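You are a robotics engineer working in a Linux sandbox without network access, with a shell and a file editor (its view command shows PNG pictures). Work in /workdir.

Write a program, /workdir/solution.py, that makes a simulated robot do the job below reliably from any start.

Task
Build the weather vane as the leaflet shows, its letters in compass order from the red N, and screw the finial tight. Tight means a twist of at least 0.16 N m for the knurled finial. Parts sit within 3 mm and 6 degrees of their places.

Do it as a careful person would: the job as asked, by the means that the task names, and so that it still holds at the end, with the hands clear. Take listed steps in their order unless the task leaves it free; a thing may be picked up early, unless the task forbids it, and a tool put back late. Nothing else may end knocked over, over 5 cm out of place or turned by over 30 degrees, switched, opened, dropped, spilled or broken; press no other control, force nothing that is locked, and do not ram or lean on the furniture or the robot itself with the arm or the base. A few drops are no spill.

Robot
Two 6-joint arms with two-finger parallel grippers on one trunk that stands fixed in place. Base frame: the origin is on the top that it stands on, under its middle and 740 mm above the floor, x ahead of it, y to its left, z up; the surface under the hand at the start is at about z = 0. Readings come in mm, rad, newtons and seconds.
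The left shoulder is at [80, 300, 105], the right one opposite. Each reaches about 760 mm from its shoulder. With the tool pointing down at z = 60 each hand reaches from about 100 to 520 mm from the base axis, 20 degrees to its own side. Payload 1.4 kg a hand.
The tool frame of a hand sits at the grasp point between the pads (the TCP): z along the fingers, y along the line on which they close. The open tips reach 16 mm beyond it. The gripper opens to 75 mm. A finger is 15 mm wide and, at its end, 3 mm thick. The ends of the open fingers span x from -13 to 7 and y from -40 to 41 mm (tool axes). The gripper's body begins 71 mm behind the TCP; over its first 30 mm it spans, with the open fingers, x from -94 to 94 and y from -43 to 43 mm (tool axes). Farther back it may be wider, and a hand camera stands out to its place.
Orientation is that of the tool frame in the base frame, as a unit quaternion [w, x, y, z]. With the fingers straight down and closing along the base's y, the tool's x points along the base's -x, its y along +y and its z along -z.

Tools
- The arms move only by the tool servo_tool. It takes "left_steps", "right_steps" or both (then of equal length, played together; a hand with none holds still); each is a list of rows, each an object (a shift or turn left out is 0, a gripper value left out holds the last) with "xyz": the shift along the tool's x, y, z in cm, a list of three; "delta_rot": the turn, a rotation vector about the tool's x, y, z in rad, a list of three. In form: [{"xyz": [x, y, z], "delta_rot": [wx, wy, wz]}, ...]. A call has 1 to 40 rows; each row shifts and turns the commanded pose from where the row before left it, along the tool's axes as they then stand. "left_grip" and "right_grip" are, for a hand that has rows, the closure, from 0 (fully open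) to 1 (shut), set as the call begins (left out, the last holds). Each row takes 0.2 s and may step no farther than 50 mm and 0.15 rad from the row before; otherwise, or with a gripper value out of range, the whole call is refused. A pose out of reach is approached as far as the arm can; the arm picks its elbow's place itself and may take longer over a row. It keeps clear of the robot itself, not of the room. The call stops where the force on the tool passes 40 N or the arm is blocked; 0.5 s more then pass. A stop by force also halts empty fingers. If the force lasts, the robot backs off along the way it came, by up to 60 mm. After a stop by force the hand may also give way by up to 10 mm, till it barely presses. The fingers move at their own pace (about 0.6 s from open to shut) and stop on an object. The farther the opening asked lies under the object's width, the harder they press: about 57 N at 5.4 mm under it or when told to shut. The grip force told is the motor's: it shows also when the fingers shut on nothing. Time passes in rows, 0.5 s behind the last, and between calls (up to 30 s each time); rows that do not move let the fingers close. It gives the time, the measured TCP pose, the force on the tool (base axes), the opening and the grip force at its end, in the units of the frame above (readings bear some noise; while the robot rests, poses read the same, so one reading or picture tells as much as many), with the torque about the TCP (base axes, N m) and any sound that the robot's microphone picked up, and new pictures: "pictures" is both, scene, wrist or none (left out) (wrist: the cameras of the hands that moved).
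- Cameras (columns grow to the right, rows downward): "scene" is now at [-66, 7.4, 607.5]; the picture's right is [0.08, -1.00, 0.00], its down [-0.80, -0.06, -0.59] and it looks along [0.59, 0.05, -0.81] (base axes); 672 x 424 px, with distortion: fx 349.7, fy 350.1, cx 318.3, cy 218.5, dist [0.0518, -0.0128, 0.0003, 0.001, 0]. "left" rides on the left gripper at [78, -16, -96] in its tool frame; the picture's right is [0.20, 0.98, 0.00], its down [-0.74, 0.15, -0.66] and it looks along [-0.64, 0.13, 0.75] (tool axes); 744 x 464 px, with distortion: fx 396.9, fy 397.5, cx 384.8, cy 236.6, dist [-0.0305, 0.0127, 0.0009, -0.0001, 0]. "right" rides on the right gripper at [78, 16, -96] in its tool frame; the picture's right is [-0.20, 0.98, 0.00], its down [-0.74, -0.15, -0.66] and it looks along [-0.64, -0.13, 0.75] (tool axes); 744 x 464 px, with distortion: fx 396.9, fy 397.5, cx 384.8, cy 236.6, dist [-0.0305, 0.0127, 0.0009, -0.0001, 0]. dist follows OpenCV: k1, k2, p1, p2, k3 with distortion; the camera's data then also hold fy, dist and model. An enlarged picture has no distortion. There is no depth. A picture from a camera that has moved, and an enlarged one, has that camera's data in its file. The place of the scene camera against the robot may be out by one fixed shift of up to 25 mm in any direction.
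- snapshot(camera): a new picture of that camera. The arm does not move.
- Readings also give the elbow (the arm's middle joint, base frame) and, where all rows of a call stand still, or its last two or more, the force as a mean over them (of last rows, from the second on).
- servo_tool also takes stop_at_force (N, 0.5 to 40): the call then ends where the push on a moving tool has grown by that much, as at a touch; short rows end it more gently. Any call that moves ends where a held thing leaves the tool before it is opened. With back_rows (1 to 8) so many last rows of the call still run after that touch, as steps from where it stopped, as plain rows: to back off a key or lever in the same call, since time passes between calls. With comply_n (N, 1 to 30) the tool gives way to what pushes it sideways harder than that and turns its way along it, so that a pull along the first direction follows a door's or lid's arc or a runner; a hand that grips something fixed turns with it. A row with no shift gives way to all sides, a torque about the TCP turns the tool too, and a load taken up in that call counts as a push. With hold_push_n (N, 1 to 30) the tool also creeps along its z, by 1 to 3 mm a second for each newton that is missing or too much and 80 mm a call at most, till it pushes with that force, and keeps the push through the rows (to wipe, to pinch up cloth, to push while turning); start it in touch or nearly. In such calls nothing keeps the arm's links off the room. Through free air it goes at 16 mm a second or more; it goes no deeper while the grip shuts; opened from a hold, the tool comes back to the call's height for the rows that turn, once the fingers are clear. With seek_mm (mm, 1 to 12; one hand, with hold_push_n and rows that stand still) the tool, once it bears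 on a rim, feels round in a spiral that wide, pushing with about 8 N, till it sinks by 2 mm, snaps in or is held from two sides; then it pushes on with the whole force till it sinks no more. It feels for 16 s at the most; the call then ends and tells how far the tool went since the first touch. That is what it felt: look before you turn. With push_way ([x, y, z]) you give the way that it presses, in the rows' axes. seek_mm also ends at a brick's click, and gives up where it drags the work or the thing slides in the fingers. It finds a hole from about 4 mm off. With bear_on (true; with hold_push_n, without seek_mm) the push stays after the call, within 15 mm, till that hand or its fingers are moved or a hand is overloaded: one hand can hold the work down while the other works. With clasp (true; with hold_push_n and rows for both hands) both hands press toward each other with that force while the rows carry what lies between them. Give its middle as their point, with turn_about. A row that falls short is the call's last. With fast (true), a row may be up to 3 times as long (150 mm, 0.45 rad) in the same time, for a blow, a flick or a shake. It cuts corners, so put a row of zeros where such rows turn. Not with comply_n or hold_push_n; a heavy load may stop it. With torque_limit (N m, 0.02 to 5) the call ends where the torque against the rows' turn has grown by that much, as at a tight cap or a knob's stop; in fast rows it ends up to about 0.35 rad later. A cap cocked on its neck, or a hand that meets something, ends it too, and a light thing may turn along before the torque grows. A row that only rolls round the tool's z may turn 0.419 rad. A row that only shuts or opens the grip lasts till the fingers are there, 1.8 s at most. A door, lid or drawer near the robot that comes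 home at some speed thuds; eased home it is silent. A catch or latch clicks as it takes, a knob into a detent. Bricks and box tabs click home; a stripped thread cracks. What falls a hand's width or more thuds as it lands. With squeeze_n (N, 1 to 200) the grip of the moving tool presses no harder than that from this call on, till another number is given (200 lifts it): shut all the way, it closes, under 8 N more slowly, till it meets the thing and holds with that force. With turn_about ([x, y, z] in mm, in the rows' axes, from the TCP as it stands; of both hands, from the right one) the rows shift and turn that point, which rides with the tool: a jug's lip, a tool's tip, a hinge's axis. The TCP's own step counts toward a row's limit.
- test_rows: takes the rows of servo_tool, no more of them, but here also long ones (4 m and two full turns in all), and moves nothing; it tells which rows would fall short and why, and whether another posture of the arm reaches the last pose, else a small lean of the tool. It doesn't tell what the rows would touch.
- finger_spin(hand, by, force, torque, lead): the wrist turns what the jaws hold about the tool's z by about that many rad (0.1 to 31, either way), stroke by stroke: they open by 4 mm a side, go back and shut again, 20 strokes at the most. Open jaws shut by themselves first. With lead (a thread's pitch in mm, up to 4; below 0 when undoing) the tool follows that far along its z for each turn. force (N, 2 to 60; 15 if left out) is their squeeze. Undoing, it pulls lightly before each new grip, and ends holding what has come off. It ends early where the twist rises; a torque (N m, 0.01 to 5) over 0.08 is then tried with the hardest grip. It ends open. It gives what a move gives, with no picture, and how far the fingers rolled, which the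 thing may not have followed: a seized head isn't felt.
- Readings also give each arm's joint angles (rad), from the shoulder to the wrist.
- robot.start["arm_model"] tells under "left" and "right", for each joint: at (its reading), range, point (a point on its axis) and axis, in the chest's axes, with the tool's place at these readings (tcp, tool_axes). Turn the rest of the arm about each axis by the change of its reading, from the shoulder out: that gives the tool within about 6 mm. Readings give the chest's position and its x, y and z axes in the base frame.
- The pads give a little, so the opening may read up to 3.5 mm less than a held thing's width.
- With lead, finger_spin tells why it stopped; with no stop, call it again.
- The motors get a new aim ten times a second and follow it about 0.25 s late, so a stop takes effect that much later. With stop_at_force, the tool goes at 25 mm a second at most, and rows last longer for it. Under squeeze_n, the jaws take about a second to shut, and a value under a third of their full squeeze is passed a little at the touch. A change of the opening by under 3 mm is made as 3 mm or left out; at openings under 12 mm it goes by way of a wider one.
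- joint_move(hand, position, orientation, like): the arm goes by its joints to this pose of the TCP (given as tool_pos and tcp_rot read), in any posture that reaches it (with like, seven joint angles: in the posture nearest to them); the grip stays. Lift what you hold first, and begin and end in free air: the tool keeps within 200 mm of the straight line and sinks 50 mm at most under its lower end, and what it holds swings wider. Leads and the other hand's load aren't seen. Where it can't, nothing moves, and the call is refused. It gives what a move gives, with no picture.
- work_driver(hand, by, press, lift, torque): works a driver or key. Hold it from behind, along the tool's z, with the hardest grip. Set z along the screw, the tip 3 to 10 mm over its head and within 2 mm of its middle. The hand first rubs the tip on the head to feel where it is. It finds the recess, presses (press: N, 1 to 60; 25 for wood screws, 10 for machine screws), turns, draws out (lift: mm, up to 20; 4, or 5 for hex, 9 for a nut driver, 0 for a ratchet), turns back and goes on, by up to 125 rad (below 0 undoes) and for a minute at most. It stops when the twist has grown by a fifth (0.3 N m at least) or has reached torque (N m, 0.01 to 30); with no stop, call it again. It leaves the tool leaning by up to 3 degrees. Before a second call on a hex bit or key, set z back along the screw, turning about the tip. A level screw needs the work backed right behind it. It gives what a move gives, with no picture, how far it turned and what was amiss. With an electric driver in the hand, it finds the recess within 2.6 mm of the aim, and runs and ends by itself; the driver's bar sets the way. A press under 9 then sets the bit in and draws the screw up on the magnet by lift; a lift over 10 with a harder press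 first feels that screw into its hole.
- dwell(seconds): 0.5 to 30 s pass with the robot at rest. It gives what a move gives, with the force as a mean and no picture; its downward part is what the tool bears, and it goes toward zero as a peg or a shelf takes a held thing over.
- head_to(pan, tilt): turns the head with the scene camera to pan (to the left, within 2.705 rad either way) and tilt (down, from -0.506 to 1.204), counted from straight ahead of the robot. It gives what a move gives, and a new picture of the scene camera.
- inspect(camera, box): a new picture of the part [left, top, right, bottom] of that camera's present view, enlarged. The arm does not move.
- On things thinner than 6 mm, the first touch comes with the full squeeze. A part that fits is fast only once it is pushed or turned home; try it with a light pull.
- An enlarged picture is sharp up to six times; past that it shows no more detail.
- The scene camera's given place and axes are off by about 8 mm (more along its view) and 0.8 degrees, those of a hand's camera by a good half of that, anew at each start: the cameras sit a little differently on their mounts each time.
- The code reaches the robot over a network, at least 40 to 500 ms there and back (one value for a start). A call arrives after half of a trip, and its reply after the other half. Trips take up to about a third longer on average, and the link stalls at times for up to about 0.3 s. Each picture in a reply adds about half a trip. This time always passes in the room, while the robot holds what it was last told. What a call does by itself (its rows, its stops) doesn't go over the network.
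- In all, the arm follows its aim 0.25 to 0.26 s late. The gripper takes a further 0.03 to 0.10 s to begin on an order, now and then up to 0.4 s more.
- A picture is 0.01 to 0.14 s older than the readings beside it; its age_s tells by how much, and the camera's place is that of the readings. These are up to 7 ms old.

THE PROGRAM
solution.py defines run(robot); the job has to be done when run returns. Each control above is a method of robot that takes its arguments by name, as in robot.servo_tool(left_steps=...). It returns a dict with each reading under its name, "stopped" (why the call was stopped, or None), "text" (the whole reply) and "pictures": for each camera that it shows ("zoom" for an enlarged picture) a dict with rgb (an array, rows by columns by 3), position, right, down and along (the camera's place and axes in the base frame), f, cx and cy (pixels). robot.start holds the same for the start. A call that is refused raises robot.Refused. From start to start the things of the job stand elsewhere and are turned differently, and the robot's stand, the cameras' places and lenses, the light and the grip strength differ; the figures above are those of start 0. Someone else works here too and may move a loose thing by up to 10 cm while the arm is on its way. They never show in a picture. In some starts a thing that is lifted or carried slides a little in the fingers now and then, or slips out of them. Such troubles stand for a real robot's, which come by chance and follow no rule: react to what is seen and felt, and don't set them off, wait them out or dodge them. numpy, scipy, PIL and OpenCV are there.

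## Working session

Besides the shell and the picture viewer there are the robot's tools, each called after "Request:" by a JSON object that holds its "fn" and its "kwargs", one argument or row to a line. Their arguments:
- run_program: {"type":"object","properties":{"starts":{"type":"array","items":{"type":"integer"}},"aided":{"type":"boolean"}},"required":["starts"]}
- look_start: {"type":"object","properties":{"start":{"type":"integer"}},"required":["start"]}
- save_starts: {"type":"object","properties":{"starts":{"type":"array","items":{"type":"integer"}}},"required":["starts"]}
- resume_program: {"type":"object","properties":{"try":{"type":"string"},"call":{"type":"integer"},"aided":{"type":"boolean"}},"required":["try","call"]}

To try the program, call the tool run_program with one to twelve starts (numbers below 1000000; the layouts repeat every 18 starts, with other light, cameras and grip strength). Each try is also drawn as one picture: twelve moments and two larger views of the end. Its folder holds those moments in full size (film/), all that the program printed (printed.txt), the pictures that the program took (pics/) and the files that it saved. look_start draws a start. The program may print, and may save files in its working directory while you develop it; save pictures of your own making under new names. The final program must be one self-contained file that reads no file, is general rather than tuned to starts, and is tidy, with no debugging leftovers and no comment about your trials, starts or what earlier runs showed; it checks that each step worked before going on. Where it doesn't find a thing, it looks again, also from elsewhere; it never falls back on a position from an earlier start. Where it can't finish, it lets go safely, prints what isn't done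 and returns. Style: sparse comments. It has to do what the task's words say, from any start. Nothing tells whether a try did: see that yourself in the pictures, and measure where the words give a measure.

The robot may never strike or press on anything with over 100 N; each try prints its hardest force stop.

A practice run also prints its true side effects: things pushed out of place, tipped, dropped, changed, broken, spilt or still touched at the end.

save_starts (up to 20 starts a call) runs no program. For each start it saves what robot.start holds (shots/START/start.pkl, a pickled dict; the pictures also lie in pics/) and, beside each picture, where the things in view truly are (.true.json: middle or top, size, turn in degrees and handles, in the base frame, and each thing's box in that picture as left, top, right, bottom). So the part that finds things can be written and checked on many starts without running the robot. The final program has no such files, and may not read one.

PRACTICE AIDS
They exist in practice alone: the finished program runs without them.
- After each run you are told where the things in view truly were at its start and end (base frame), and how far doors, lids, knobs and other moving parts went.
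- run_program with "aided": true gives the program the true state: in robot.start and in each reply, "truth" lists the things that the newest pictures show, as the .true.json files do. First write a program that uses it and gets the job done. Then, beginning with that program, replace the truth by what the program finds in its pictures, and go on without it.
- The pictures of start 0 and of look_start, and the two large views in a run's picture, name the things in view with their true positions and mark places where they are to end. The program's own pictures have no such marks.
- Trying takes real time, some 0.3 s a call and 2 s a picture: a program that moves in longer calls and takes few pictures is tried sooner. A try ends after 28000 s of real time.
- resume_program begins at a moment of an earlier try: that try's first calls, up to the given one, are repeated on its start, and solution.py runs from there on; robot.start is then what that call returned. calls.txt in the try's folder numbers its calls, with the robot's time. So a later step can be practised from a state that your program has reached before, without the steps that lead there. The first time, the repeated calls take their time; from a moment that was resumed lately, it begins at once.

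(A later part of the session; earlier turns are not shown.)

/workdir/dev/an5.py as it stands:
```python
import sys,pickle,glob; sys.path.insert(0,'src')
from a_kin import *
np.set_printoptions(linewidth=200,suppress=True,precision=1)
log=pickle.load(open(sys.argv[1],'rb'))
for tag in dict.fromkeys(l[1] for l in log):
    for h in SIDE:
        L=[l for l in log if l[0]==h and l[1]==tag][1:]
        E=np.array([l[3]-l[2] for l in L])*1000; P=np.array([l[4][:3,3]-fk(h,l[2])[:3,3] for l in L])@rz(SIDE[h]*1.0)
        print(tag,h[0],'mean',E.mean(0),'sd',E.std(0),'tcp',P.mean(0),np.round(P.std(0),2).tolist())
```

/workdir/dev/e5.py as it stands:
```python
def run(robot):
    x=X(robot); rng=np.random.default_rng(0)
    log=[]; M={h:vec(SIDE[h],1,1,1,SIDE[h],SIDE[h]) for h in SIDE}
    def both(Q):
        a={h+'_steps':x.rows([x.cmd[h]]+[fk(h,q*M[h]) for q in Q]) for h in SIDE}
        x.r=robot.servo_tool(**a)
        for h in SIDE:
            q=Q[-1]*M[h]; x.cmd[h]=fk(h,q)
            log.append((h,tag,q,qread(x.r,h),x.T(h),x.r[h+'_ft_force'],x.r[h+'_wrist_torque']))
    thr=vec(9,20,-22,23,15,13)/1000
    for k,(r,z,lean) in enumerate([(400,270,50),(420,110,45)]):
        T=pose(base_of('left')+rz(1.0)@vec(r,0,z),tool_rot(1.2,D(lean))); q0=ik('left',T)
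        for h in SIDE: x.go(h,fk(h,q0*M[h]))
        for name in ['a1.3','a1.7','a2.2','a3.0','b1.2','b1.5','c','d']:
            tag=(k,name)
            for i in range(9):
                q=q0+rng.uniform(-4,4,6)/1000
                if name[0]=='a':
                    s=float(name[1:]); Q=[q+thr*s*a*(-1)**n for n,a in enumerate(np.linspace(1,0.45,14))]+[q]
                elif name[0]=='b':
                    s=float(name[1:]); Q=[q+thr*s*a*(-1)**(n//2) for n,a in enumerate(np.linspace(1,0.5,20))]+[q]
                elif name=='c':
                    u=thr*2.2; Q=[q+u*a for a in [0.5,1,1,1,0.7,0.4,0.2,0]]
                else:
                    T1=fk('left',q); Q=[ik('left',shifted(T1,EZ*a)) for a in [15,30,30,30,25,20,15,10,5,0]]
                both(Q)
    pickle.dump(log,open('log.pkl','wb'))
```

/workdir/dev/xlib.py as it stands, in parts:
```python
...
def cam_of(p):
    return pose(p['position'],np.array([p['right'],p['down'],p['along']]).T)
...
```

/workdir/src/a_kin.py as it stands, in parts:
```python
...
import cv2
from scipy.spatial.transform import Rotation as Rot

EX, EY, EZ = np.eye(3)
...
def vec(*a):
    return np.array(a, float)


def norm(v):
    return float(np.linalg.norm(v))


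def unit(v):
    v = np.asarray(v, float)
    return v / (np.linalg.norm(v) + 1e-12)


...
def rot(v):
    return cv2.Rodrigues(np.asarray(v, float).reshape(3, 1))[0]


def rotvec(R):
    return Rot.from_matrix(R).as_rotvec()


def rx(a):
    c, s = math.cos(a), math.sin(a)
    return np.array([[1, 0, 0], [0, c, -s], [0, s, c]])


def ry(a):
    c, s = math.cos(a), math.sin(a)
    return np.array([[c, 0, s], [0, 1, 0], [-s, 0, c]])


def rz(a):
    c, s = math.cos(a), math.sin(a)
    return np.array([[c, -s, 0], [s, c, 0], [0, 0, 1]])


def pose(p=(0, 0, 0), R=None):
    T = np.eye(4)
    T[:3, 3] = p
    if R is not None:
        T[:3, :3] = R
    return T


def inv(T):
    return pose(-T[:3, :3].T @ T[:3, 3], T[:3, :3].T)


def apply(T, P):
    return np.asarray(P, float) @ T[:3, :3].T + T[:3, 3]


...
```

Request:
{"fn": "run_program", "kwargs": {
  "starts": [6]
}}

```text
start 6: the program crashed; ended at 104 s after 30 calls; force stops 0; side effects: none; picture: runs/008_start6/film.png
truly, at the start (base frame, mm): weather vane foot middle [235.0, -16.0, 126.0], turned 109.0 degrees; long sleeve middle [545.0, -100.0, 25.0], turned -105.0 degrees; four-way hub middle [370.0, 26.0, 11.0], turned 82.0 degrees; north letter middle [326.0, 203.0, 44.0], turned 91.0 degrees; east letter middle [198.0, 202.0, 44.0], turned 91.0 degrees; south letter middle [390.0, 204.0, 44.0], turned 91.0 degrees; west letter middle [262.0, 202.0, 44.0], turned 91.0 degrees; long sleeve middle [451.0, -122.0, 25.0], turned 122.0 degrees; three-way hub middle [388.0, -74.0, 11.0], turned -96.0 degrees; wind cup middle [350.0, -207.0, 9.0], turned 123.0 degrees; wind cup middle [176.0, -300.0, 9.0], turned -65.0 degrees; wind cup middle [459.0, -423.0, 21.0], turned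 -134.0 degrees; brass sleeve middle [414.0, -170.0, 20.0], turned 43.0 degrees; copper fish pointer middle [569.0, -373.0, 16.0], turned -91.0 degrees; knurled finial middle [271.0, -296.0, 14.0], turned 115.0 degrees; wind cup rack middle [426.0, -409.0, 22.0], turned -96.0 degrees
truly, at the end (base frame, mm): weather vane foot middle [235.0, -16.0, 126.0], turned 109.0 degrees; long sleeve middle [545.0, -100.0, 25.0], turned -105.0 degrees; four-way hub middle [370.0, 26.0, 11.0], turned 82.0 degrees; north letter middle [326.0, 203.0, 44.0], turned 91.0 degrees; east letter middle [198.0, 202.0, 44.0], turned 91.0 degrees; south letter middle [390.0, 204.0, 44.0], turned 91.0 degrees; west letter middle [262.0, 202.0, 44.0], turned 91.0 degrees; long sleeve middle [451.0, -122.0, 25.0], turned 122.0 degrees; three-way hub middle [388.0, -74.0, 11.0], turned -96.0 degrees; wind cup middle [350.0, -207.0, 9.0], turned 123.0 degrees; wind cup middle [176.0, -300.0, 9.0], turned -65.0 degrees; wind cup middle [459.0, -423.0, 21.0], turned -134.0 degrees; brass sleeve middle [414.0, -170.0, 20.0], turned 43.0 degrees; copper fish pointer middle [569.0, -373.0, 16.0], turned -91.0 degrees; knurled finial middle [271.0, -296.0, 14.0], turned 115.0 degrees; wind cup rack middle [426.0, -409.0, 22.0], turned -96.0 degrees
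Traceback (most recent call last):
  File "solution.py", line 212, in run
    both(Q)
    ~~~~^^^
  File "solution.py", line 192, in both
    x.r=robot.servo_tool(**a)
        ~~~~~~~~~~~~~~~~^^^^^
Refused: row 2 steps farther than a row can; nothing moved
```

```bash
cd /workdir; python3 dev/an5.py runs/008_start6/log.pkl
```

```text
Traceback (most recent call last):
  File "/workdir/dev/an5.py", line 4, in <module>
    log=pickle.load(open(sys.argv[1],'rb'))
                    ~~~~^^^^^^^^^^^^^^^^^^
FileNotFoundError: [Errno 2] No such file or directory: 'runs/008_start6/log.pkl'
```

```bash
cd /workdir; sed -i "s/,'a3.0'//; s/for i in range(9)/for i in range(8)/" dev/e5.py; cat src/a_kin.py dev/xlib.py dev/e5.py > solution.py
```

```text
(no output)
```

Request:
{"fn": "run_program", "kwargs": {
  "starts": [6]
}}

```text
start 6: the program ran to its end; ended at 417 s after 116 calls; force stops 0; side effects: none; picture: runs/009_start6/film.png
truly, at the start (base frame, mm): weather vane foot middle [235.0, -16.0, 126.0], turned 109.0 degrees; long sleeve middle [545.0, -100.0, 25.0], turned -105.0 degrees; four-way hub middle [370.0, 26.0, 11.0], turned 82.0 degrees; north letter middle [326.0, 203.0, 44.0], turned 91.0 degrees; east letter middle [198.0, 202.0, 44.0], turned 91.0 degrees; south letter middle [390.0, 204.0, 44.0], turned 91.0 degrees; west letter middle [262.0, 202.0, 44.0], turned 91.0 degrees; long sleeve middle [451.0, -122.0, 25.0], turned 122.0 degrees; three-way hub middle [388.0, -74.0, 11.0], turned -96.0 degrees; wind cup middle [350.0, -207.0, 9.0], turned 123.0 degrees; wind cup middle [176.0, -300.0, 9.0], turned -65.0 degrees; wind cup middle [459.0, -423.0, 21.0], turned -134.0 degrees; brass sleeve middle [414.0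, -170.0, 20.0], turned 43.0 degrees; copper fish pointer middle [569.0, -373.0, 16.0], turned -91.0 degrees; knurled finial middle [271.0, -296.0, 14.0], turned 115.0 degrees; wind cup rack middle [426.0, -409.0, 22.0], turned -96.0 degrees
truly, at the end (base frame, mm): weather vane foot middle [235.0, -16.0, 126.0], turned 109.0 degrees; long sleeve middle [545.0, -100.0, 25.0], turned -105.0 degrees; four-way hub middle [370.0, 26.0, 11.0], turned 82.0 degrees; north letter middle [326.0, 203.0, 44.0], turned 91.0 degrees; east letter middle [198.0, 202.0, 44.0], turned 91.0 degrees; south letter middle [390.0, 204.0, 44.0], turned 91.0 degrees; west letter middle [262.0, 202.0, 44.0], turned 91.0 degrees; long sleeve middle [451.0, -122.0, 25.0], turned 122.0 degrees; three-way hub middle [388.0, -74.0, 11.0], turned -96.0 degrees; wind cup middle [350.0, -207.0, 9.0], turned 123.0 degrees; wind cup middle [176.0, -300.0, 9.0], turned -65.0 degrees; wind cup middle [459.0, -423.0, 21.0], turned -134.0 degrees; brass sleeve middle [414.0, -170.0, 20.0], turned 43.0 degrees; copper fish pointer middle [569.0, -373.0, 16.0], turned -91.0 degrees; knurled finial middle [271.0, -296.0, 14.0], turned 115.0 degrees; wind cup rack middle [426.0, -409.0, 22.0], turned -96.0 degrees
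```

```bash
cd /workdir; python3 dev/an5.py runs/009_start6/log.pkl
```

```text
(0, 'a1.3') l mean [-2.8  6.2  1.1  1.4  1.9 -0.4] sd [1.2 1.9 2.4 3.3 1.4 2. ] tcp [ 0.6 -1.2 -2.9] [0.65, 0.42, 1.44]
(0, 'a1.3') r mean [ 2.2  6.5  1.4  1.5 -2.1  1.2] sd [1.3 1.9 2.3 2.  1.2 1.4] tcp [ 0.7  1.2 -3.2] [0.62, 0.62, 1.38]
(0, 'a1.7') l mean [-0.8  5.8 -3.9  4.8  1.7 -0.2] sd [1.9 2.3 2.2 1.8 1.2 1.8] tcp [ 0.4 -0.8 -1.6] [0.47, 0.67, 0.76]
(0, 'a1.7') r mean [-0.2  5.2 -1.7  4.5 -3.4  0.3] sd [1.6 2.6 2.2 1.7 1.3 1.1] tcp [ 0.1  0.4 -1.9] [0.57, 0.56, 0.94]
(0, 'a2.2') l mean [-1.7  5.4 -2.9  4.4  2.  -0.6] sd [2.  1.1 2.5 1.9 1.6 1.4] tcp [ 0.4 -1.  -1.4] [0.16, 0.52, 0.65]
(0, 'a2.2') r mean [-0.1  4.1  1.4  2.6 -1.9  2. ] sd [2.3 1.8 3.8 2.4 1.8 1.1] tcp [ 0.1  0.4 -2.4] [0.43, 0.8, 0.52]
(0, 'b1.2') l mean [-1.3  4.2 -3.7  4.5 -0.2 -1.5] sd [1.2 1.9 4.1 2.7 1.6 1.3] tcp [ 0.2 -0.5 -0.8] [0.3, 0.31, 0.67]
(0, 'b1.2') r mean [-0.9  3.3 -2.1  4.9 -0.8  1. ] sd [1.2 1.4 2.5 2.4 1.4 1.2] tcp [-0.2 -0.1 -1. ] [0.38, 0.38, 0.94]
(0, 'b1.5') l mean [-2.3  0.4  2.2  1.8  0.1  1.1] sd [2.4 3.3 3.2 2.  1.2 1.8] tcp [-0.5 -0.9 -1.3] [0.76, 0.73, 0.8]
(0, 'b1.5') r mean [-0.3 -1.5  4.9  1.   0.1  0.4] sd [1.5 1.2 2.5 1.5 1.2 2.3] tcp [-0.8 -0.  -1.4] [0.31, 0.65, 0.56]
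(0, 'c') l mean [  5.8  20.1 -19.3  27.2  15.1  14.5] sd [1.3 2.  3.3 3.  1.  1. ] tcp [-0.1  0.4 -4.4] [0.44, 0.37, 0.56]
(0, 'c') r mean [ -8.1  20.1 -18.   27.2 -17.4 -16.5] sd [1.1 1.9 3.  2.4 1.2 1.8] tcp [-0.1 -1.1 -4.7] [0.34, 0.43, 0.76]
(0, 'd') l mean [  3.5  18.2 -19.   27.6   8.5   9.1] sd [2.1 3.8 7.3 5.5 1.6 1.9] tcp [-0.4  0.2 -3.6] [0.61, 1.03, 0.56]
(0, 'd') r mean [ -4.6  14.5 -13.7  26.9  -6.7  -8. ] sd [1.4 3.3 6.3 4.7 2.4 1.5] tcp [-1.4 -1.2 -4.3] [0.35, 0.6, 0.64]
(1, 'a1.3') l mean [ 0.5 -7.2  3.   3.6  3.4  5.9] sd [1.3 2.  4.3 2.7 1.9 0.7] tcp [-1.6  0.   1. ] [0.87, 0.48, 1.35]
(1, 'a1.3') r mean [-1.5 -8.   7.6  4.3 -4.2 -4.5] sd [1.3 1.6 3.3 3.7 1.2 1.2] tcp [-2.7 -0.4 -0.2] [0.67, 0.62, 1.38]
(1, 'a1.7') l mean [ 0.9 -4.1  5.3  1.1  2.9  4.9] sd [1.4 2.4 1.3 2.4 1.8 1.3] tcp [-1.7  0.3 -0.3] [0.55, 0.71, 1.15]
(1, 'a1.7') r mean [-1.6 -6.7  8.3  0.4 -3.5 -4.6] sd [1.9 1.8 3.3 3.1 2.4 1. ] tcp [-2.2 -0.3 -0.2] [0.71, 0.64, 1.56]
(1, 'a2.2') l mean [ 1.2 -5.   6.9 -0.1  2.9  4.9] sd [0.9 2.8 1.6 1.5 1.6 1.4] tcp [-1.9  0.5 -0.7] [0.49, 0.23, 0.88]
(1, 'a2.2') r mean [-2.5 -5.4  7.7  1.1 -3.1 -3.1] sd [1.7 1.1 2.4 3.1 0.7 0.9] tcp [-2.2 -0.7 -1. ] [0.51, 0.56, 0.74]
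(1, 'b1.2') l mean [-2.3 -2.7  4.3  0.6 -0.5  1.7] sd [1.2 2.7 2.2 1.5 1.1 1.6] tcp [-1.3 -0.8 -0.7] [0.57, 0.54, 0.58]
(1, 'b1.2') r mean [ 1.6 -3.4  5.  -1.3  1.1 -0.3] sd [1.4 1.6 3.1 2.9 2.  1.1] tcp [-1.1  0.5 -0.2] [0.58, 0.55, 1.22]
(1, 'b1.5') l mean [-2.2 -3.2  7.6 -3.9  0.2 -0.7] sd [1.8 1.9 2.4 2.2 1.4 0.8] tcp [-1.  -1.1 -0.9] [0.65, 0.73, 0.8]
(1, 'b1.5') r mean [ 2.7 -3.7  8.6 -4.7  1.   2.7] sd [1.3 2.2 2.3 2.8 1.1 1.9] tcp [-1.2  0.8 -1. ] [0.23, 0.55, 1.09]
(1, 'c') l mean [  3.   16.8 -16.3  21.   13.    7. ] sd [1.5 1.1 2.3 3.4 2.  2.3] tcp [ 0.1 -0.4 -3.4] [0.39, 0.49, 0.87]
(1, 'c') r mean [ -4.6  15.1 -14.2  19.7 -10.7  -4.4] sd [2.5 2.6 3.5 1.5 2.6 1.4] tcp [-0.2 -0.3 -3.3] [0.62, 0.76, 1.19]
(1, 'd') l mean [ -0.9 -14.6 -17.2  26.6   7.1   5.6] sd [2.1 2.1 3.8 3.4 2.9 1.6] tcp [-1.1 -1.1  8.8] [0.6, 1.03, 1.03]
(1, 'd') r mean [  0.2  -8.9 -21.8  30.3  -3.9  -4.6] sd [1.4 2.9 5.7 4.  2.5 1.4] tcp [-0.8  0.6  7.7] [0.74, 0.6, 1.42]
```

```bash
cd /workdir; sed -i 's/^from scipy.spatial.transform import Rotation as Rot/from scipy.spatial import ConvexHull\nfrom scipy.spatial.transform import Rotation as Rot/' src/a_kin.py
cat > src/b_solid.py <<'EOF'


# ---------------------------------------------------------------- solids

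class Piece:
    """A convex piece: its planes, and its edges with the normals on either side."""

    def __init__(self, points):
        points = np.asarray(points, float)
        hull = ConvexHull(points)
        self.points = points[hull.vertices]
        self.planes = hull.equations[np.unique(np.round(hull.equations, 4), axis=0, return_index=True)[1]]
        self.centre = (self.points.min(0) + self.points.max(0)) / 2
        self.radius = float(np.linalg.norm(self.points - self.centre, axis=1).max())
        f, k = np.nonzero(hull.neighbors > np.arange(len(hull.simplices))[:, None])
        na, nb = hull.equations[f, :3], hull.equations[hull.neighbors[f, k], :3]
        bent = (na * nb).sum(1) < 0.99995
        a, b = points[hull.simplices[f, (k + 1) % 3]], points[hull.simplices[f, (k + 2) % 3]]
        self.edges = a[bent], b[bent], na[bent], nb[bent]

    def depth(self, P):
        return (P @ self.planes[:, :3].T + self.planes[:, 3]).max(1)


def box(centre, size, R=np.eye(3)):
    corners = np.array([(x, y, z) for x in (-1, 1) for y in (-1, 1) for z in (-1, 1)]) * size / 2
    return Piece(corners @ R.T + centre)


def ring(r, z, n):
    a = np.arange(n) * 2 * math.pi / n
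    r = r * (1 + 0.25 * (math.pi / n) ** 2)
    return np.c_[r * np.cos(a), r * np.sin(a), np.full(n, float(z))]


def lathe(profile, n=32, T=np.eye(4)):
    return Piece(apply(T, np.vstack([ring(r, z, n) for r, z in profile])))


def rod(x0, x1, z, r):
    return lathe([(r, x0), (r, x1)], 20, pose((0, 0, z), ry(math.pi / 2)))


def plate(outline, thick):
    return Piece([(x, y, z) for x, z in outline for y in (-thick / 2, thick / 2)])


def stroke(a, b, width, thick):
    a, b = vec(*a), vec(*b)
    t = unit(b - a)
    n = vec(-t[1], t[0]) * width / 2
    return plate([a - n, a + n, b + n, b - n], thick)


class Solid:
    """Convex pieces, plus outlines (points, normal) drawn on their faces, such as the mouths of holes."""

    def __init__(self, pieces, marks=(), step=1.2):
        self.pieces = pieces
        self.points = np.vstack([p.points for p in pieces])
        self.centre = (self.points.min(0) + self.points.max(0)) / 2
        self.radius = float(np.linalg.norm(self.points - self.centre, axis=1).max())
        sets = [p.edges + (np.full(len(p.edges[0]), i),) for i, p in enumerate(pieces)]
        for loop, n in marks:
            loop = np.asarray(loop, float)
            owner = int(np.argmin([abs(p.depth(loop).max()) for p in pieces]))
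            n = np.tile(n, (len(loop), 1))
            sets.append((loop, np.roll(loop, 1, 0), n, n, np.full(len(loop), owner)))
        a, b, na, nb, owner = (np.concatenate(x) for x in zip(*sets))
        length = np.linalg.norm(b - a, axis=1)
        count = np.maximum(1, np.round(length / step)).astype(int)
        e = np.repeat(np.arange(len(a)), count)
        s = (np.arange(len(e)) - np.repeat(np.cumsum(count) - count, count) + 0.5) / count[e]
        P = a[e] + (b - a)[e] * s[:, None]
        keep = np.ones(len(P), bool)
        for i, p in enumerate(pieces):
            keep &= (owner[e] == i) | (p.depth(P) > 0.05)
        e = e[keep]
        self.P, self.tangent = P[keep], ((b - a) / length[:, None])[e]
        self.na, self.nb, self.owner, self.length = na[e], nb[e], owner[e], (length / count)[e]
        bend = (self.na * self.nb).sum(1)
        self.sharp = (bend < 0.75) | (bend > 0.99999)
        self.da, self.db = (self.na * self.P).sum(1), (self.nb * self.P).sum(1)

    def edges_from(self, eye):
        """Indices of the edge points that face an eye, and which of them lie on the outline."""
        fa, fb = self.na @ eye > self.da, self.nb @ eye > self.db
        rim = fa != fb
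        i = np.nonzero(rim | (self.sharp & fa))[0]
        return i, rim[i]

    def hides(self, eye, P, owner=None, grow=-0.05):
        hidden = np.zeros(len(P), bool)
        D = eye - P
        dd = (D * D).sum(1)

        def near(c, r):
            t = np.clip(((c - P) * D).sum(1) / dd, 0, 1)
            return ((P + D * t[:, None] - c) ** 2).sum(1) < (r + max(grow, 0)) ** 2

        if not near(self.centre, self.radius).any():
            return hidden
        for k, p in enumerate(self.pieces):
            test = near(p.centre, p.radius) & ~hidden
            if owner is not None:
                test &= owner != k
            i = np.nonzero(test)[0]
            if len(i):
                out = P[i] @ p.planes[:, :3].T + p.planes[:, 3] - grow
                rate = D[i] @ p.planes[:, :3].T + 1e-9
                t = -out / rate
                hidden[i] = np.where(rate < 0, t, 0).max(1) < np.where(rate > 0, t, 1).min(1)
        return hidden
EOF
cat > src/d_fit.py <<'EOF'


# ---------------------------------------------------------------- fitting solids to pictures

class Frame:
    """A pose relative to a parent. With sigma (mm, then degrees; own axes) a fit may move it."""

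    def __init__(self, T, parent=None, sigma=None, solid=None):
        self.T, self.parent, self.solid = T, parent, solid
        self.expect(T, sigma)

    def expect(self, T, sigma):
        self.mean = T
        self.sigma = None if sigma is None else np.r_[sigma[:3], np.radians(sigma[3:])]

    def chain(self):
        return [self] + (self.parent.chain() if self.parent else [])

    def world(self):
        return self.parent.world() @ self.T if self.parent else self.T

    def offset(self):
        d = inv(self.mean) @ self.T
        return np.r_[d[:3, 3], rotvec(d[:3, :3])]


class View:
    """An undistorted picture, the frame of its camera, and the things that may block its sight."""

    def __init__(self, rgb, f, centre, frame, blockers=()):
        self.rgb, self.f, self.centre, self.frame = rgb, f, np.asarray(centre, float), frame
        self.blockers = list(blockers)
        self.size = vec(rgb.shape[1], rgb.shape[0])
        self.smooth = cv2.GaussianBlur(rgb.astype(np.float32), (0, 0), 0.8)
        fine = np.linalg.norm(np.diff(self.smooth[::4], axis=1), axis=2)
        self.floor = max(1.2, 2.5 * float(np.median(fine)))
        self.maps = {}

    def pixels(self, C):
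        return C[..., :2] / np.maximum(C[..., 2:], 1.0) * self.f + self.centre

    def project(self, P):
        return self.pixels(apply(inv(self.frame.world()), P))

    def ray(self, u):
        T = self.frame.world()
        return T[:3, 3], T[:3, :3] @ unit(np.r_[(np.asarray(u) - self.centre) / self.f, 1.0])

    def on_level(self, u, z):
        o, d = self.ray(u)
        return o + d * (z - o[2]) / d[2]

    def inside(self, u, border=3):
        return ((u >= border) & (u < self.size - border)).all(-1)

    def edge_maps(self, scale):
        """Edge strength in eight directions, shrunk by scale and spread by a pixel."""
        if scale not in self.maps:
            small = cv2.resize(self.smooth, None, fx=1 / scale, fy=1 / scale, interpolation=cv2.INTER_AREA)
            gx, gy = cv2.Sobel(small, cv2.CV_32F, 1, 0) / 8, cv2.Sobel(small, cv2.CV_32F, 0, 1) / 8
            xx, xy, yy = (gx * gx).sum(2), (gx * gy).sum(2), (gy * gy).sum(2)
            g = np.sqrt(xx + yy)
            angle = 0.5 * np.arctan2(2 * xy, xx - yy)
            ridge = np.clip(g / (cv2.GaussianBlur(g, (0, 0), 2.0) + 0.5 * self.floor) - 0.7, 0, 1)
            strength = ridge * g / (g + 1.5 * self.floor)
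            maps = [cv2.GaussianBlur(cv2.dilate(strength * np.cos(angle - k * math.pi / 8) ** 8, np.ones((2, 2))),
                                     (0, 0), 0.7) for k in range(8)]
            self.maps[scale] = np.stack(maps).astype(np.float32)
        return self.maps[scale]


class Outline:
    """The edge points of one body that one view can see."""

    def __init__(self, view, body, others=(), most=500, self_hiding=True):
        solid, W, cam = body.solid, body.world(), view.frame.world()
        M = inv(cam) @ W
        eye = inv(M)[:3, 3]
        i, rim = solid.edges_from(eye)
        C = apply(M, solid.P[i])
        u = view.pixels(C)
        t = view.pixels(C + solid.tangent[i] @ M[:3, :3].T * 0.1) - u
        span = np.linalg.norm(t, axis=1) * np.maximum(C[:, 2], 1.0) / view.f * 10
        k = np.nonzero(view.inside(u) & (C[:, 2] > 20) & (span > 0.3))[0]
        share = max(1.0, len(k) / most)
        k = k[(np.arange(int(len(k) / share)) * share).astype(int)]
        self.whole = float((solid.length[i[k]] * span[k]).sum()) * share
        if self_hiding and len(k):
            k = k[~solid.hides(eye, solid.P[i[k]], solid.owner[i[k]])]
        for other, grow in [(b, 0.2) for b in others if b is not body] + view.blockers:
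            if len(k) and other is not body:
                O = inv(other.world())
                k = k[~other.solid.hides(apply(O, cam[:3, 3]), apply(O @ W, solid.P[i[k]]), grow=grow)]
        self.view, self.body = view, body
        self.P, self.u, self.rim = solid.P[i[k]], u[k], rim[k]
        t = t[k] / np.linalg.norm(t[k], axis=1)[:, None]
        self.normal = np.c_[-t[:, 1], t[:, 0]]
        self.mm = C[k, 2] / view.f
        self.weight = solid.length[i[k]] * span[k] * share * np.where(self.rim, 1.0, 0.5)
        self.shift = np.zeros(2)

    def scores(self, scale, reach):
        """How well the outline lies on edges, for every shift of up to reach cells either way."""
        maps = self.view.edge_maps(scale)
        _, h, w = maps.shape
        k = np.round(np.arctan2(self.normal[:, 1], self.normal[:, 0]) / (math.pi / 8)).astype(int) % 8
        c = np.round((self.u + 0.5) / scale).astype(int)
        d = np.arange(-reach, reach + 1)
        x, y = np.clip(c[:, :1] + d, 0, w - 1), np.clip(c[:, 1:] + d, 0, h - 1)
        found = maps.ravel()[((k * h)[:, None] + y)[:, :, None] * w + x[:, None, :]]
        return np.tensordot(self.weight.astype(np.float32), found, 1)

    def match(self, reach_mm):
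        """Finds for each point the likeliest edge along its normal."""
        view, n = self.view, self.normal
        if not len(n):
            self.target, self.found = np.zeros(0), np.zeros(0)
            return
        reach = max(2.0, reach_mm / float(np.median(self.mm)))
        s = np.arange(-math.ceil(reach) - 2, math.ceil(reach) + 3, dtype=np.float32)
        t = np.c_[n[:, 1], -n[:, 0]]
        line = (self.u + self.shift)[:, None] + n[:, None] * s[:, None]

        def colours(side):
            grid = (line + t[:, None] * side).astype(np.float32)
            return cv2.remap(view.smooth, grid[..., 0], grid[..., 1], cv2.INTER_LINEAR, borderMode=cv2.BORDER_REPLICATE)

        a, b, c = colours(-1.5), colours(0.0), colours(1.5)
        mean = (a + b + c) / 3
        g = np.linalg.norm(mean[:, 2:] - mean[:, :-2], axis=2) / 2
        across = np.linalg.norm(a - c, axis=2)[:, 2:-2] / 3
        lo, mid, hi = g[:, :-2], g[:, 1:-1], g[:, 2:]
        peak = (mid >= lo) & (mid > hi) & (mid > view.floor) & (across < 0.55 * mid + 0.3 * view.floor)
        worth = peak * mid / (mid + 4 * view.floor) * np.exp(-(s[2:-2] / reach) ** 2)
        r, j = np.arange(len(n)), worth.argmax(1)
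        lo, mid, hi = lo[r, j], mid[r, j], hi[r, j]
        fine = np.clip(0.5 * (lo - hi) / np.minimum(lo - 2 * mid + hi, -1e-6), -0.5, 0.5)
        self.target = ((self.u + self.shift) * n).sum(1) + s[2:-2][j] + fine
        self.found = peak[r, j] * mid / (mid + 1.5 * view.floor)

    def misses(self):
        """Distances (mm) from the matched edges, with the points and their gradients in the world."""
        cam = self.view.frame.world()
        X = apply(self.body.world(), self.P)
        C = apply(inv(cam), X)
        r = ((self.view.pixels(C) * self.normal).sum(1) - self.target) * self.mm
        g = np.c_[self.normal, -(self.normal * C[:, :2]).sum(1) / C[:, 2]]
        return r, X, g @ cam[:3, :3].T

    def support(self):
        """The share of the outline that lies on an edge."""
        if not len(self.P):
            return 0.0
        r = self.misses()[0]
        good = (self.found > 0) * np.exp(-(r / (0.3 + 0.9 * self.mm)) ** 4)
        return float((good * self.weight).sum() / self.weight.sum())


class Fit:
    """Moves the free frames till the edges of the bodies lie on the edges in the views."""

    def __init__(self, views, bodies, search=0.0, reaches=(2.5, 1.8, 1.2, 0.8, 0.6), most=500, pairs=None):
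        self.bodies = bodies
        self.pairs = pairs or [(v, b) for v in views for b in bodies]
        frames = [f for v, b in self.pairs for f in v.frame.chain() + b.chain() if f.sigma is not None]
        self.frames = list(dict.fromkeys(frames))
        for k, reach in enumerate(reaches):
            self.outlines = [Outline(v, b, bodies, most) for v, b in self.pairs]
            if k == 0 and search:
                self.find_shifts(search)
            for o in self.outlines:
                o.match(reach)
            if k == 0 and search:
                self.step(None)
            for _ in range(3):
                self.step(reach)

    def find_shifts(self, search):
        """Bodies that can only move together against a camera are looked for together."""
        groups = {}
        for o in self.outlines:
            if len(o.P) > 5:
                apart = set(o.view.frame.chain()) ^ set(o.body.chain())
                loose = frozenset(f for f in apart if f.sigma is not None and f.sigma[:3].max() > 1.5)
                if loose:
                    groups.setdefault((o.view, loose), []).append(o)
        for group in groups.values():
            mm = float(np.median(np.concatenate([o.mm for o in group])))
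            scale = int(np.clip(round(max(0.55, search / 25) / mm), 1, 6))
            reach = max(2, int(search / mm / scale))
            d = np.arange(-reach, reach + 1)
            total = sum(o.scores(scale, reach) for o in group) * (1 - 0.12 * (d ** 2 + d[:, None] ** 2) / reach ** 2)
            y, x = np.unravel_index(total.argmax(), total.shape)
            for o in group:
                o.shift = vec(d[x], d[y]) * scale

    def step(self, reach):
        n = 6 * len(self.frames)
        H, b = np.zeros((n, n)), np.zeros(n)
        worlds = [f.world() for f in self.frames]
        for o in self.outlines:
            if not len(o.P):
                continue
            r, X, g = o.misses()
            w = o.weight * o.found / 12.0 / (0.1 ** 2 + (0.35 * o.mm) ** 2)
            if reach:
                w = w / (1 + (r / (0.25 * reach + 0.4 * o.mm)) ** 2) ** 2
            J = np.zeros((len(r), n))
            for k, (f, W) in enumerate(zip(self.frames, worlds)):
                sign = (f in o.body.chain()) - (f in o.view.frame.chain())
                if sign:
                    J[:, 6 * k:6 * k + 3] = sign * g @ W[:3, :3]
                    J[:, 6 * k + 3:6 * k + 6] = sign * np.cross(X - W[:3, 3], g) @ W[:3, :3]
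            H += J.T @ (J * w[:, None])
            b += J.T @ (w * r)
        for k, f in enumerate(self.frames):
            A = np.kron(np.eye(2), f.mean[:3, :3].T @ f.T[:3, :3]) / f.sigma[:, None]
            H[6 * k:6 * k + 6, 6 * k:6 * k + 6] += A.T @ A
            b[6 * k:6 * k + 6] += A.T @ (f.offset() / f.sigma)
        self.H = H
        if n:
            d = -np.linalg.solve(H, b)
            for k, f in enumerate(self.frames):
                f.T = f.T @ pose(d[6 * k:6 * k + 3], rot(d[6 * k + 3:6 * k + 6]))

    def support(self, body=None, view=None):
        chosen = [o for o in self.outlines if body in (None, o.body) and view in (None, o.view)]
        total = sum(o.weight.sum() for o in chosen)
        return sum(o.support() * o.weight.sum() for o in chosen) / total if total else 0.0

    def seen(self, body=None, view=None):
        """Length (mm) of outline in sight."""
        return sum(o.weight.sum() for o in self.outlines if body in (None, o.body) and view in (None, o.view))

    def doubt(self, body, point, against=None):
        """Covariance of where a point of a body lies, in the world or against another frame."""
        X = apply(body.world(), point)
        J = np.zeros((3, len(self.H)))
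        for k, f in enumerate(self.frames):
            sign = (f in body.chain()) - (against is not None and f in against.chain())
            W = f.world()
            J[:, 6 * k:6 * k + 3] = sign * W[:3, :3]
            J[:, 6 * k + 3:6 * k + 6] = sign * np.cross(W[:3, :3].T, X - W[:3, 3]).T
        return J @ np.linalg.solve(self.H, J.T)
EOF
cat > dev/vis.py <<'EOF'
import sys,pickle,glob,time,json,os
for f in sorted(glob.glob('/workdir/src/*.py')):
    if os.environ.get('UPTO','z')>=os.path.basename(f)[0]: exec(compile(open(f).read(),f,'exec'))
exec(open('/workdir/dev/xlib.py').read())
np.set_printoptions(linewidth=200,suppress=True,precision=2)
def draw(view,bodies,sc=1.0,gam=0.8,fit=None):
    im=cv2.resize((255*(view.rgb[:,:,::-1]/255.)**gam).astype(np.uint8),None,fx=sc,fy=sc,interpolation=cv2.INTER_CUBIC)
    for b in bodies:
        o=Outline(view,b,bodies,3000); o.match(0.6)
        if not len(o.P): continue
        r=o.misses()[0]; good=(o.found>0)&(abs(r)<0.3+0.9*o.mm)
        for u,g in zip(o.u,good):
            cv2.circle(im,tuple(np.int32(((u+0.5)*sc-0.5)*8)),6,(0,200,0) if g else (255,0,255),-1,cv2.LINE_AA,3)
    return im
def mont(ims,cols,path='/tmp/m.png',sc=1.0):
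    ims=[cv2.resize(i,None,fx=sc,fy=sc,interpolation=cv2.INTER_AREA) if sc!=1 else i for i in ims]
    h=max(i.shape[0] for i in ims);w=max(i.shape[1] for i in ims)
    W=np.zeros((h*((len(ims)+cols-1)//cols),w*cols,3),np.uint8)
    for j,i in enumerate(ims): W[(j//cols)*h:(j//cols)*h+i.shape[0],(j%cols)*w:(j%cols)*w+i.shape[1]]=i
    cv2.imwrite(path,W)
def ortho(C):
    C=C.copy(); U,_,V=np.linalg.svd(C[:3,:3]); C[:3,:3]=U@V; return C
EOF
cat > dev/geo.py <<'EOF'
exec(open('/workdir/dev/vis.py').read())
data=pickle.load(open('runs/006_start4/views.pkl','rb'))
def sq(c,w,R=np.eye(3)): return (np.array([(-1,-1,0),(1,-1,0),(1,1,0),(-1,1,0)])*w/2+c)@R.T
def sleeve(h,r=9,b=4.5): return Solid([lathe([(r,0),(r,h)],48)],[(ring(b,h,32),EZ),(ring(b,0,32),-EZ)])
def hub(n,R=14.5,rc=21.2,w=14.6,hole=9,b=4.5,h=22,hs=22):
    Rs=[rz(k*2*math.pi/n) for k in range(n)]
    return Solid([lathe([(R,0),(R,h)],48)]+[box(A@vec(rc,0,hs/2),vec(w,w,hs),A) for A in Rs],[(ring(b,h,32),EZ)]+[(sq(vec(rc,0,hs),hole,A),EZ) for A in Rs])
def cup(bw=13,bh=13,pw=8,pl=20,rr=2.5,R=18,xc=59.5,yo=0,Ri=16.8):
    T=pose((xc,yo,bh/2),rx(-math.pi/2))
    prof=[(R*math.cos(a),R*math.sin(a)) for a in np.linspace(0,1.5,9)]
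    return Solid([box((0,0,bh/2),vec(bw,bw,bh)),box((0,0,-pl/2),vec(pw,pw,pl)),rod(bw/2,xc-R+0.3,bh/2,rr),lathe(prof,32,T)],[(apply(T,ring(Ri,0,40)),-EY)])
def letter(bw=13,bh=13,rr=2.5,L=84.5,pw=8,pl=20,rz_=6.5): return Solid([box((0,0,bh/2),vec(bw,bw,bh)),rod(bw/2,L,rz_,rr)])
def foot(R=68,h0=8,h1=17,rc=15,h2=26,Rt=66): return Solid([lathe([(R,0),(R,h0),(Rt,h0+2),(rc,h1)],96),lathe([(rc,h1),(rc,h2)],48),lathe([(4,h2),(4,250.8),(3,252)],24)],step=2.5)
def fishhub(r=10,h=26,b=4.5,rr=3,rz_=13,x0=-25,x1=70): return Solid([lathe([(r,0),(r,h)],48),rod(x0,x1,rz_,rr)],[(ring(b,h,32),EZ)])
def views(name,hand=None,sig=(6,6,6,3,3,3)):
    out=[]
    for n,h,P,r,z in data:
        if n==name and hand in(None,h):
            out.append(View(z['rgb'],z['f'],(z['cx'],z['cy']),Frame(ortho(cam_of(z)),None,vec(*sig))))
    return out
def cost(f):
    c=0;w=0
    for o in f.outlines:
        r=o.misses()[0]; c+=(o.weight*np.where(o.found>0,r**2/(r**2+0.25**2),1)).sum(); w+=o.weight.sum()
    return c/w
def tune(build,par,V,T,steps=(1.0,0.4,0.15,0.05),fixed={}):
    def ev(p,reaches=(1.2,0.8,0.6)):
        B=Frame(T,solid=build(**p,**fixed)); T0=[v.frame.T for v in V]
        f=Fit(V,[B],reaches=reaches); c=cost(f); T1=[v.frame.T for v in V]
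        for v,t in zip(V,T0): v.frame.T=t
        return c,T1
    B=Frame(T,solid=build(**par,**fixed))
    for v in V: Fit([v],[B],search=25,reaches=(3,3,2.5,2,1.5,1,0.8))
    best,_=ev(par)
    for s in steps:
        for rep in range(2):
            ch=False
            for k in par:
                for d in (s,-s):
                    n=0
                    while n<6:
                        p=dict(par);p[k]+=d
                        c,T1=ev(p)
                        if c<best-1e-4:
                            best=c;par=p;ch=True;n+=1
                            for v,t in zip(V,T1): v.frame.T=t
                        else: break
                    if n: break
            if not ch: break
    B=Frame(T,solid=build(**par,**fixed)); f=Fit(V,[B],reaches=(1,0.6))
    print({k:round(v,2) for k,v in par.items()},'cost %.3f'%best,'support %.2f'%f.support())
    return B
EOF
cat > dev/g1.py <<'EOF'
exec(open('/workdir/dev/geo.py').read())
ims=[]
def job(name,build,par,T,hand=None,**fixed):
    V=views(name,hand); t=time.time(); print(name,end=' ')
    B=tune(build,par,V,T,fixed=fixed,steps=(0.4,0.15,0.05))
    for v in V: o=v.frame.offset(); print('    ',o[:3],np.degrees(o[3:]))
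    ims.append(draw(V[0],[B]))
job('sleeve',sleeve,dict(r=9,b=4.5),pose((415,-17,0)),h=50)
job('brass',sleeve,dict(r=9,b=4.5),pose((253,-213,0)),h=40)
job('hub4',hub,dict(R=14.5,rc=21.2,w=14.6,hole=9,b=4.5,hs=22),pose((379,-200,0),rz(D(179))),n=4)
job('hub3',hub,dict(R=14.5,rc=21.2,w=14.6,hole=9,b=4.5,hs=22),pose(vec(327,-46,0)-rz(D(56))@vec(4,0,0),rz(D(56))),n=3)
mont(ims,2)
EOF
time python3 dev/g1.py
```

```text
sleeve {'r': 9, 'b': 3.75} cost 0.062 support 0.96
     [-0.84  0.52 -9.8 ] [ 0.72 -0.93 -0.15]
     [-0.9   1.08 -7.28] [ 0.18 -0.65  0.4 ]
     [ 0.13  0.26 -9.03] [ 1.23 -0.28 -0.7 ]
brass {'r': 8.9, 'b': 4.35} cost 0.108 support 0.97
     [ 1.33 -1.38  4.  ] [ 0.38  0.41 -0.25]
     [ 3.19 -0.92  4.37] [ 0.66  0.39 -1.37]
     [1.17 0.32 2.6 ] [ 0.73  0.77 -0.43]
hub4 {'R': 14.5, 'rc': 21.25, 'w': 14.65, 'hole': 8.85, 'b': 4.5, 'hs': 22} cost 0.134 support 0.96
     [ 3.05 -2.33  1.58] [-0.07 -0.05  0.33]
     [ 4.62 -1.4   1.73] [ 0.46 -0.95  0.24]
     [ 4.33 -1.38 -1.26] [ 0.13 -0.27  0.1 ]
hub3 {'R': 14.1, 'rc': 21.2, 'w': 14.6, 'hole': 8.7, 'b': 4.45, 'hs': 21.85} cost 0.166 support 0.92
     [-1.14 -4.05 -9.61] [-0.11 -0.3  -0.19]
     [-2.98 -3.21 -7.57] [-0.7  -0.28  0.34]
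     [  0.43  -4.03 -10.08] [ 0.6  -0.51 -0.41]
real	0m5.116s
user	0m5.394s
sys	0m0.316s
```

View /tmp/m.png

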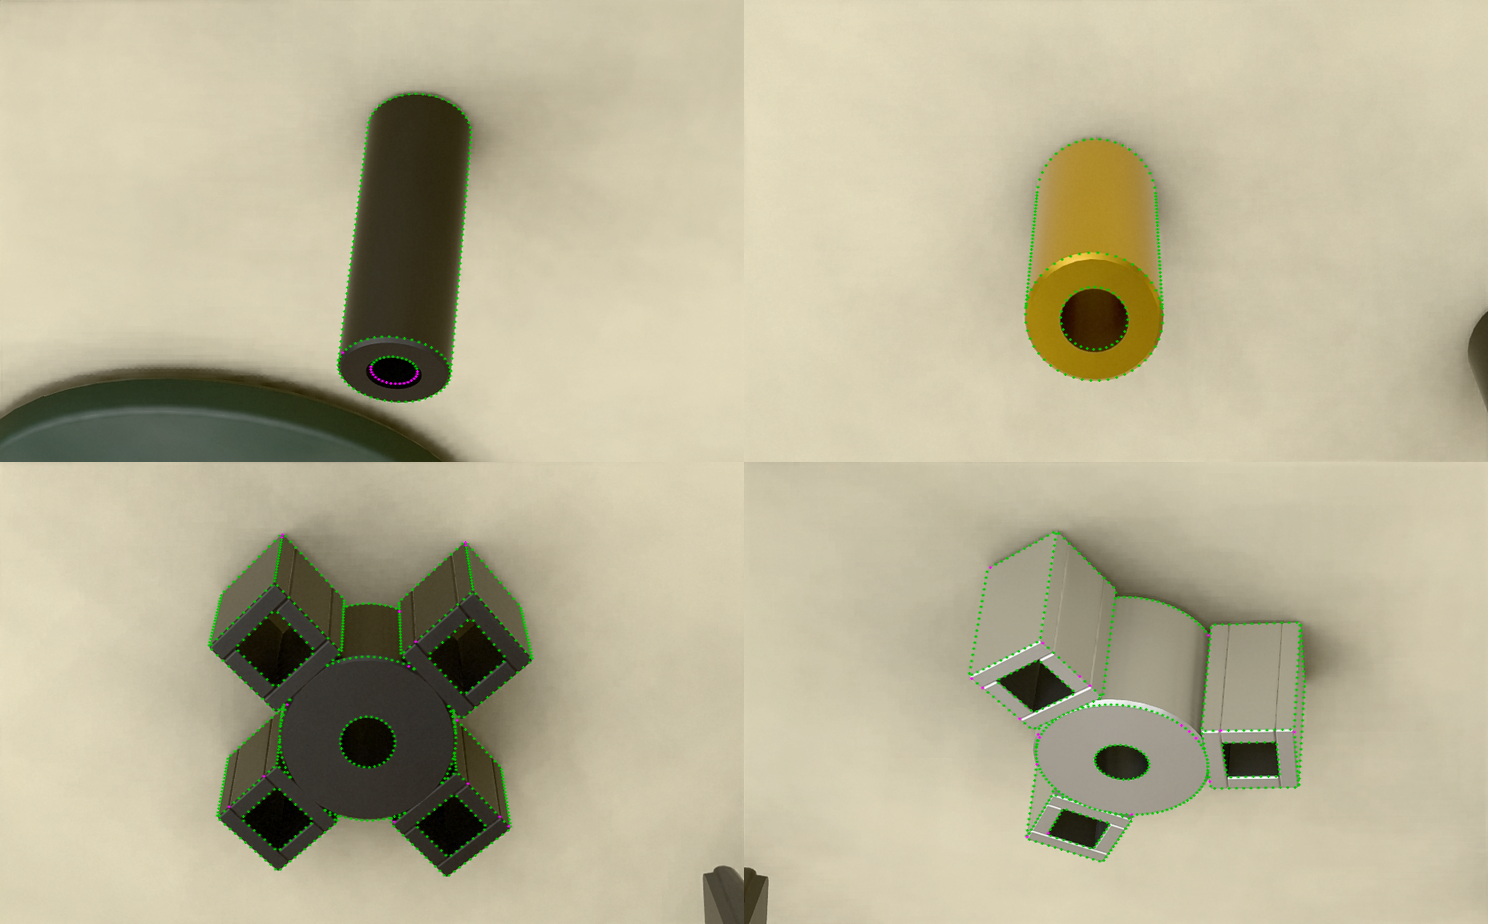

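```bash
cd /workdir; cat >> dev/geo.py <<'EOF'
def cyl(r,z0,z1,c,n=48): return lathe([(r-c,z0),(r,z0+c),(r,z1-c),(r-c,z1)],n)
def sleeve2(h,r=9,b=4.4,c=0.6): return Solid([cyl(r,0,h,c)],[(ring(b,h,32),EZ),(ring(b,0,32),-EZ)])
def finial(rb=7.5,hb=4.5,z0=5,z1=15,R=14,c=0.8,z2=18,rn=2.8,z3=21,rk=6,z4=26,z5=33,r5=2.5,H=42,rt=0.8,b=4.1):
    return Solid([cyl(rb,0,hb,0.5,32),cyl(R,z0,z1,c),lathe([(7,z1),(rn,z2)],24),lathe([(rn,z3-1),(rk-0.5,z4-2),(rk,z4),(rk-0.7,z4+2),(r5,z5)],24),lathe([(r5,z5),(rt,H)],16)],[(ring(b,0,24),-EZ)])
def job(name,build,par,T,hand=None,steps=(1,0.4,0.15,0.05),show=1,**fixed):
    V=views(name,hand); t=time.time(); print(name,end=' ')
    B=tune(build,par,V,T,fixed=fixed,steps=steps)
    for v in V: o=v.frame.offset(); print('    ',o[:3],np.degrees(o[3:]))
    for v in V[:show]: ims.append(draw(v,[B]))
    return V,B
ims=[]
EOF
cat > dev/g2.py <<'EOF'
exec(open('/workdir/dev/geo.py').read())
job('brass',sleeve2,dict(r=9,b=4.4,c=0.6),pose((253,-213,0)),h=40,show=0)
def cupT(c,yaw):
    R=rz(D(yaw))@ry(-D(11))@rx(-math.pi/2); return pose(vec(*c)-R@vec(35.5,5.5,2),R)
job('cup',cup,dict(bw=13,bh=13,pw=8,pl=20,rr=2.5,R=18,yo=0,Ri=16.8),cupT((207,-56,9),-157),'left',xc=59.5)
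job('cup',cup,dict(bw=13,bh=13,pw=8,pl=20,rr=2.5,R=18,yo=0,Ri=16.8),cupT((263,-431,9),73),'right',xc=59.5)
job('foot',foot,dict(h0=8,h1=17,rc=15,h2=26,Rt=66),pose((516,-132,0)),R=68)
R=rz(D(7))@ry(math.pi/2)
for yaw in (7+90,7-90,7,187):
    R=rz(D(yaw))@ry(math.pi/2); T=pose(vec(172,-302,14)-R@vec(0,0,21),R); V=views('finial'); B=Frame(T,solid=finial())
    print(yaw,[round(Fit([v],[B],search=20).support(),2) for v in V])
mont(ims,2)
EOF
time python3 dev/g2.py
```

```text
brass {'r': 8.85, 'b': 4.35, 'c': 0.6} cost 0.110 support 0.94
     [ 1.32 -3.54  5.68] [-0.02  0.37 -0.17]
     [ 3.15 -2.97  6.14] [ 0.29  0.38 -1.35]
     [ 1.03 -2.2   3.83] [ 0.3   0.79 -0.44]
cup {'bw': 12.8, 'bh': 13.1, 'pw': 8, 'pl': 15.3, 'rr': 1.1, 'R': 19, 'yo': 2.2, 'Ri': 18.95} cost 0.517 support 0.61
     [-2.05  0.09 -0.58] [-0.5   0.79 -0.05]
     [-5.64 -7.6  12.12] [ 1.97 -2.26  1.21]
     [-4.06  3.14  4.04] [ 2.22 -1.47  2.33]
cup {'bw': 12.6, 'bh': 13.55, 'pw': 7.6, 'pl': 14.1, 'rr': 2.1, 'R': 17.95, 'yo': -1.6, 'Ri': 16.8} cost 0.547 support 0.57
     [ 1.83 -5.28 17.8 ] [ 2.27 -1.23  0.27]
     [-0.5  -1.85 -0.47] [1.35 0.82 0.94]
     [ 4.26 -3.87 -5.11] [-0.05 -1.2   1.89]
foot Traceback (most recent call last):
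  File "/workdir/dev/g2.py", line 7, in <module>
    job('foot',foot,dict(h0=8,h1=17,rc=15,h2=26,Rt=66),pose((516,-132,0)),R=68)
    ~~~^^^^^^^^^^^^^^^^^^^^^^^^^^^^^^^^^^^^^^^^^^^^^^^^^^^^^^^^^^^^^^^^^^^^^^^^
  File "<string>", line 59, in job
  File "<string>", line 43, in tune
  File "<string>", line 28, in ev
  File "<string>", line 13, in foot
  File "/workdir/src/b_solid.py", line 37, in lathe
    return Piece(apply(T, np.vstack([ring(r, z, n) for r, z in profile])))
  File "/workdir/src/b_solid.py", line 10, in __init__
    hull = ConvexHull(points)
  File "scipy/spatial/_qhull.pyx", line 2492, in scipy.spatial._qhull.ConvexHull.__init__
  File "scipy/spatial/_qhull.pyx", line 356, in scipy.spatial._qhull._Qhull.__init__
scipy.spatial._qhull.QhullError: QH6154 Qhull precision error: Initial simplex is flat (facet 1 is coplanar with the interior point)

While executing:  | qhull i Qt
Options selected for Qhull 2020.2.r 2020/08/31:
  run-id 1838049895  incidence  Qtriangulate  _pre-merge  _zero-centrum
  _max-width 33  Error-roundoff 3.6e-14  _one-merge 2.5e-13
  _near-inside 1.3e-12  Visible-distance 7.2e-14  U-max-coplanar 7.2e-14
  Width-outside 1.4e-13  _wide-facet 4.3e-13  _maxoutside 2.9e-13

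The input to qhull appears to be less than 3 dimensional, or a
computation has overflowed.

Qhull could not construct a clearly convex simplex from points:
- p60(v4): 1e-15    16    26
- p36(v3): -3e-15   -16    26
- p0(v2):    16     0    26
- p24(v1):   -16 2e-15    26

The center point is coplanar with a facet, or a vertex is coplanar
with a neighboring facet.  The maximum round off error for
computing distances is 3.6e-14.  The center point, facets and distances
to the center point are as follows:

center point -8.882e-16 5.026e-16       26

facet p36 p0 p24 distance=    0
facet p60 p0 p24 distance=    0
facet p60 p36 p24 distance= -3.6e-15
facet p60 p36 p0 distance= -3.6e-15

These points either have a maximum or minimum x-coordinate, or
they maximize the determinant for k coordinates.  Trial points
are first selected from points that maximize a coordinate.

The min and max coordinates for each dimension are:
  0:    -16.42     16.42  difference= 32.84
  1:    -16.42     16.42  difference= 32.84
  2:        26        26  difference= 7.105e-15

If the input should be full dimensional, you have several options that
may determine an initial simplex:
  - use 'QJ'  to joggle the input and make it full dimensional
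  - use 'QbB' to scale the points to the unit cube
  - use 'QR0' to randomly rotate the input for different maximum points
  - use 'Qs'  to search all points for the initial simplex
  - use 'En'  to specify a maximum roundoff error less than 3.6e-14.
  - trace execution with 'T3' to see the determinant for each point.

If the input is lower dimensional:
  - use 'QJ' to joggle the input and make it full dimensional
  - use 'Qbk:0Bk:0' to delete coordinate k from the input.  You should
    pick the coordinate with the least range.  The hull will have the
    correct topology.
  - determine the flat containing the points, rotate the points
    into a coordinate plane, and delete the other coordinates.
  - add one or more points to make the input full dimensional.


real	0m9.448s
user	0m18.488s
sys	0m0.199s
```

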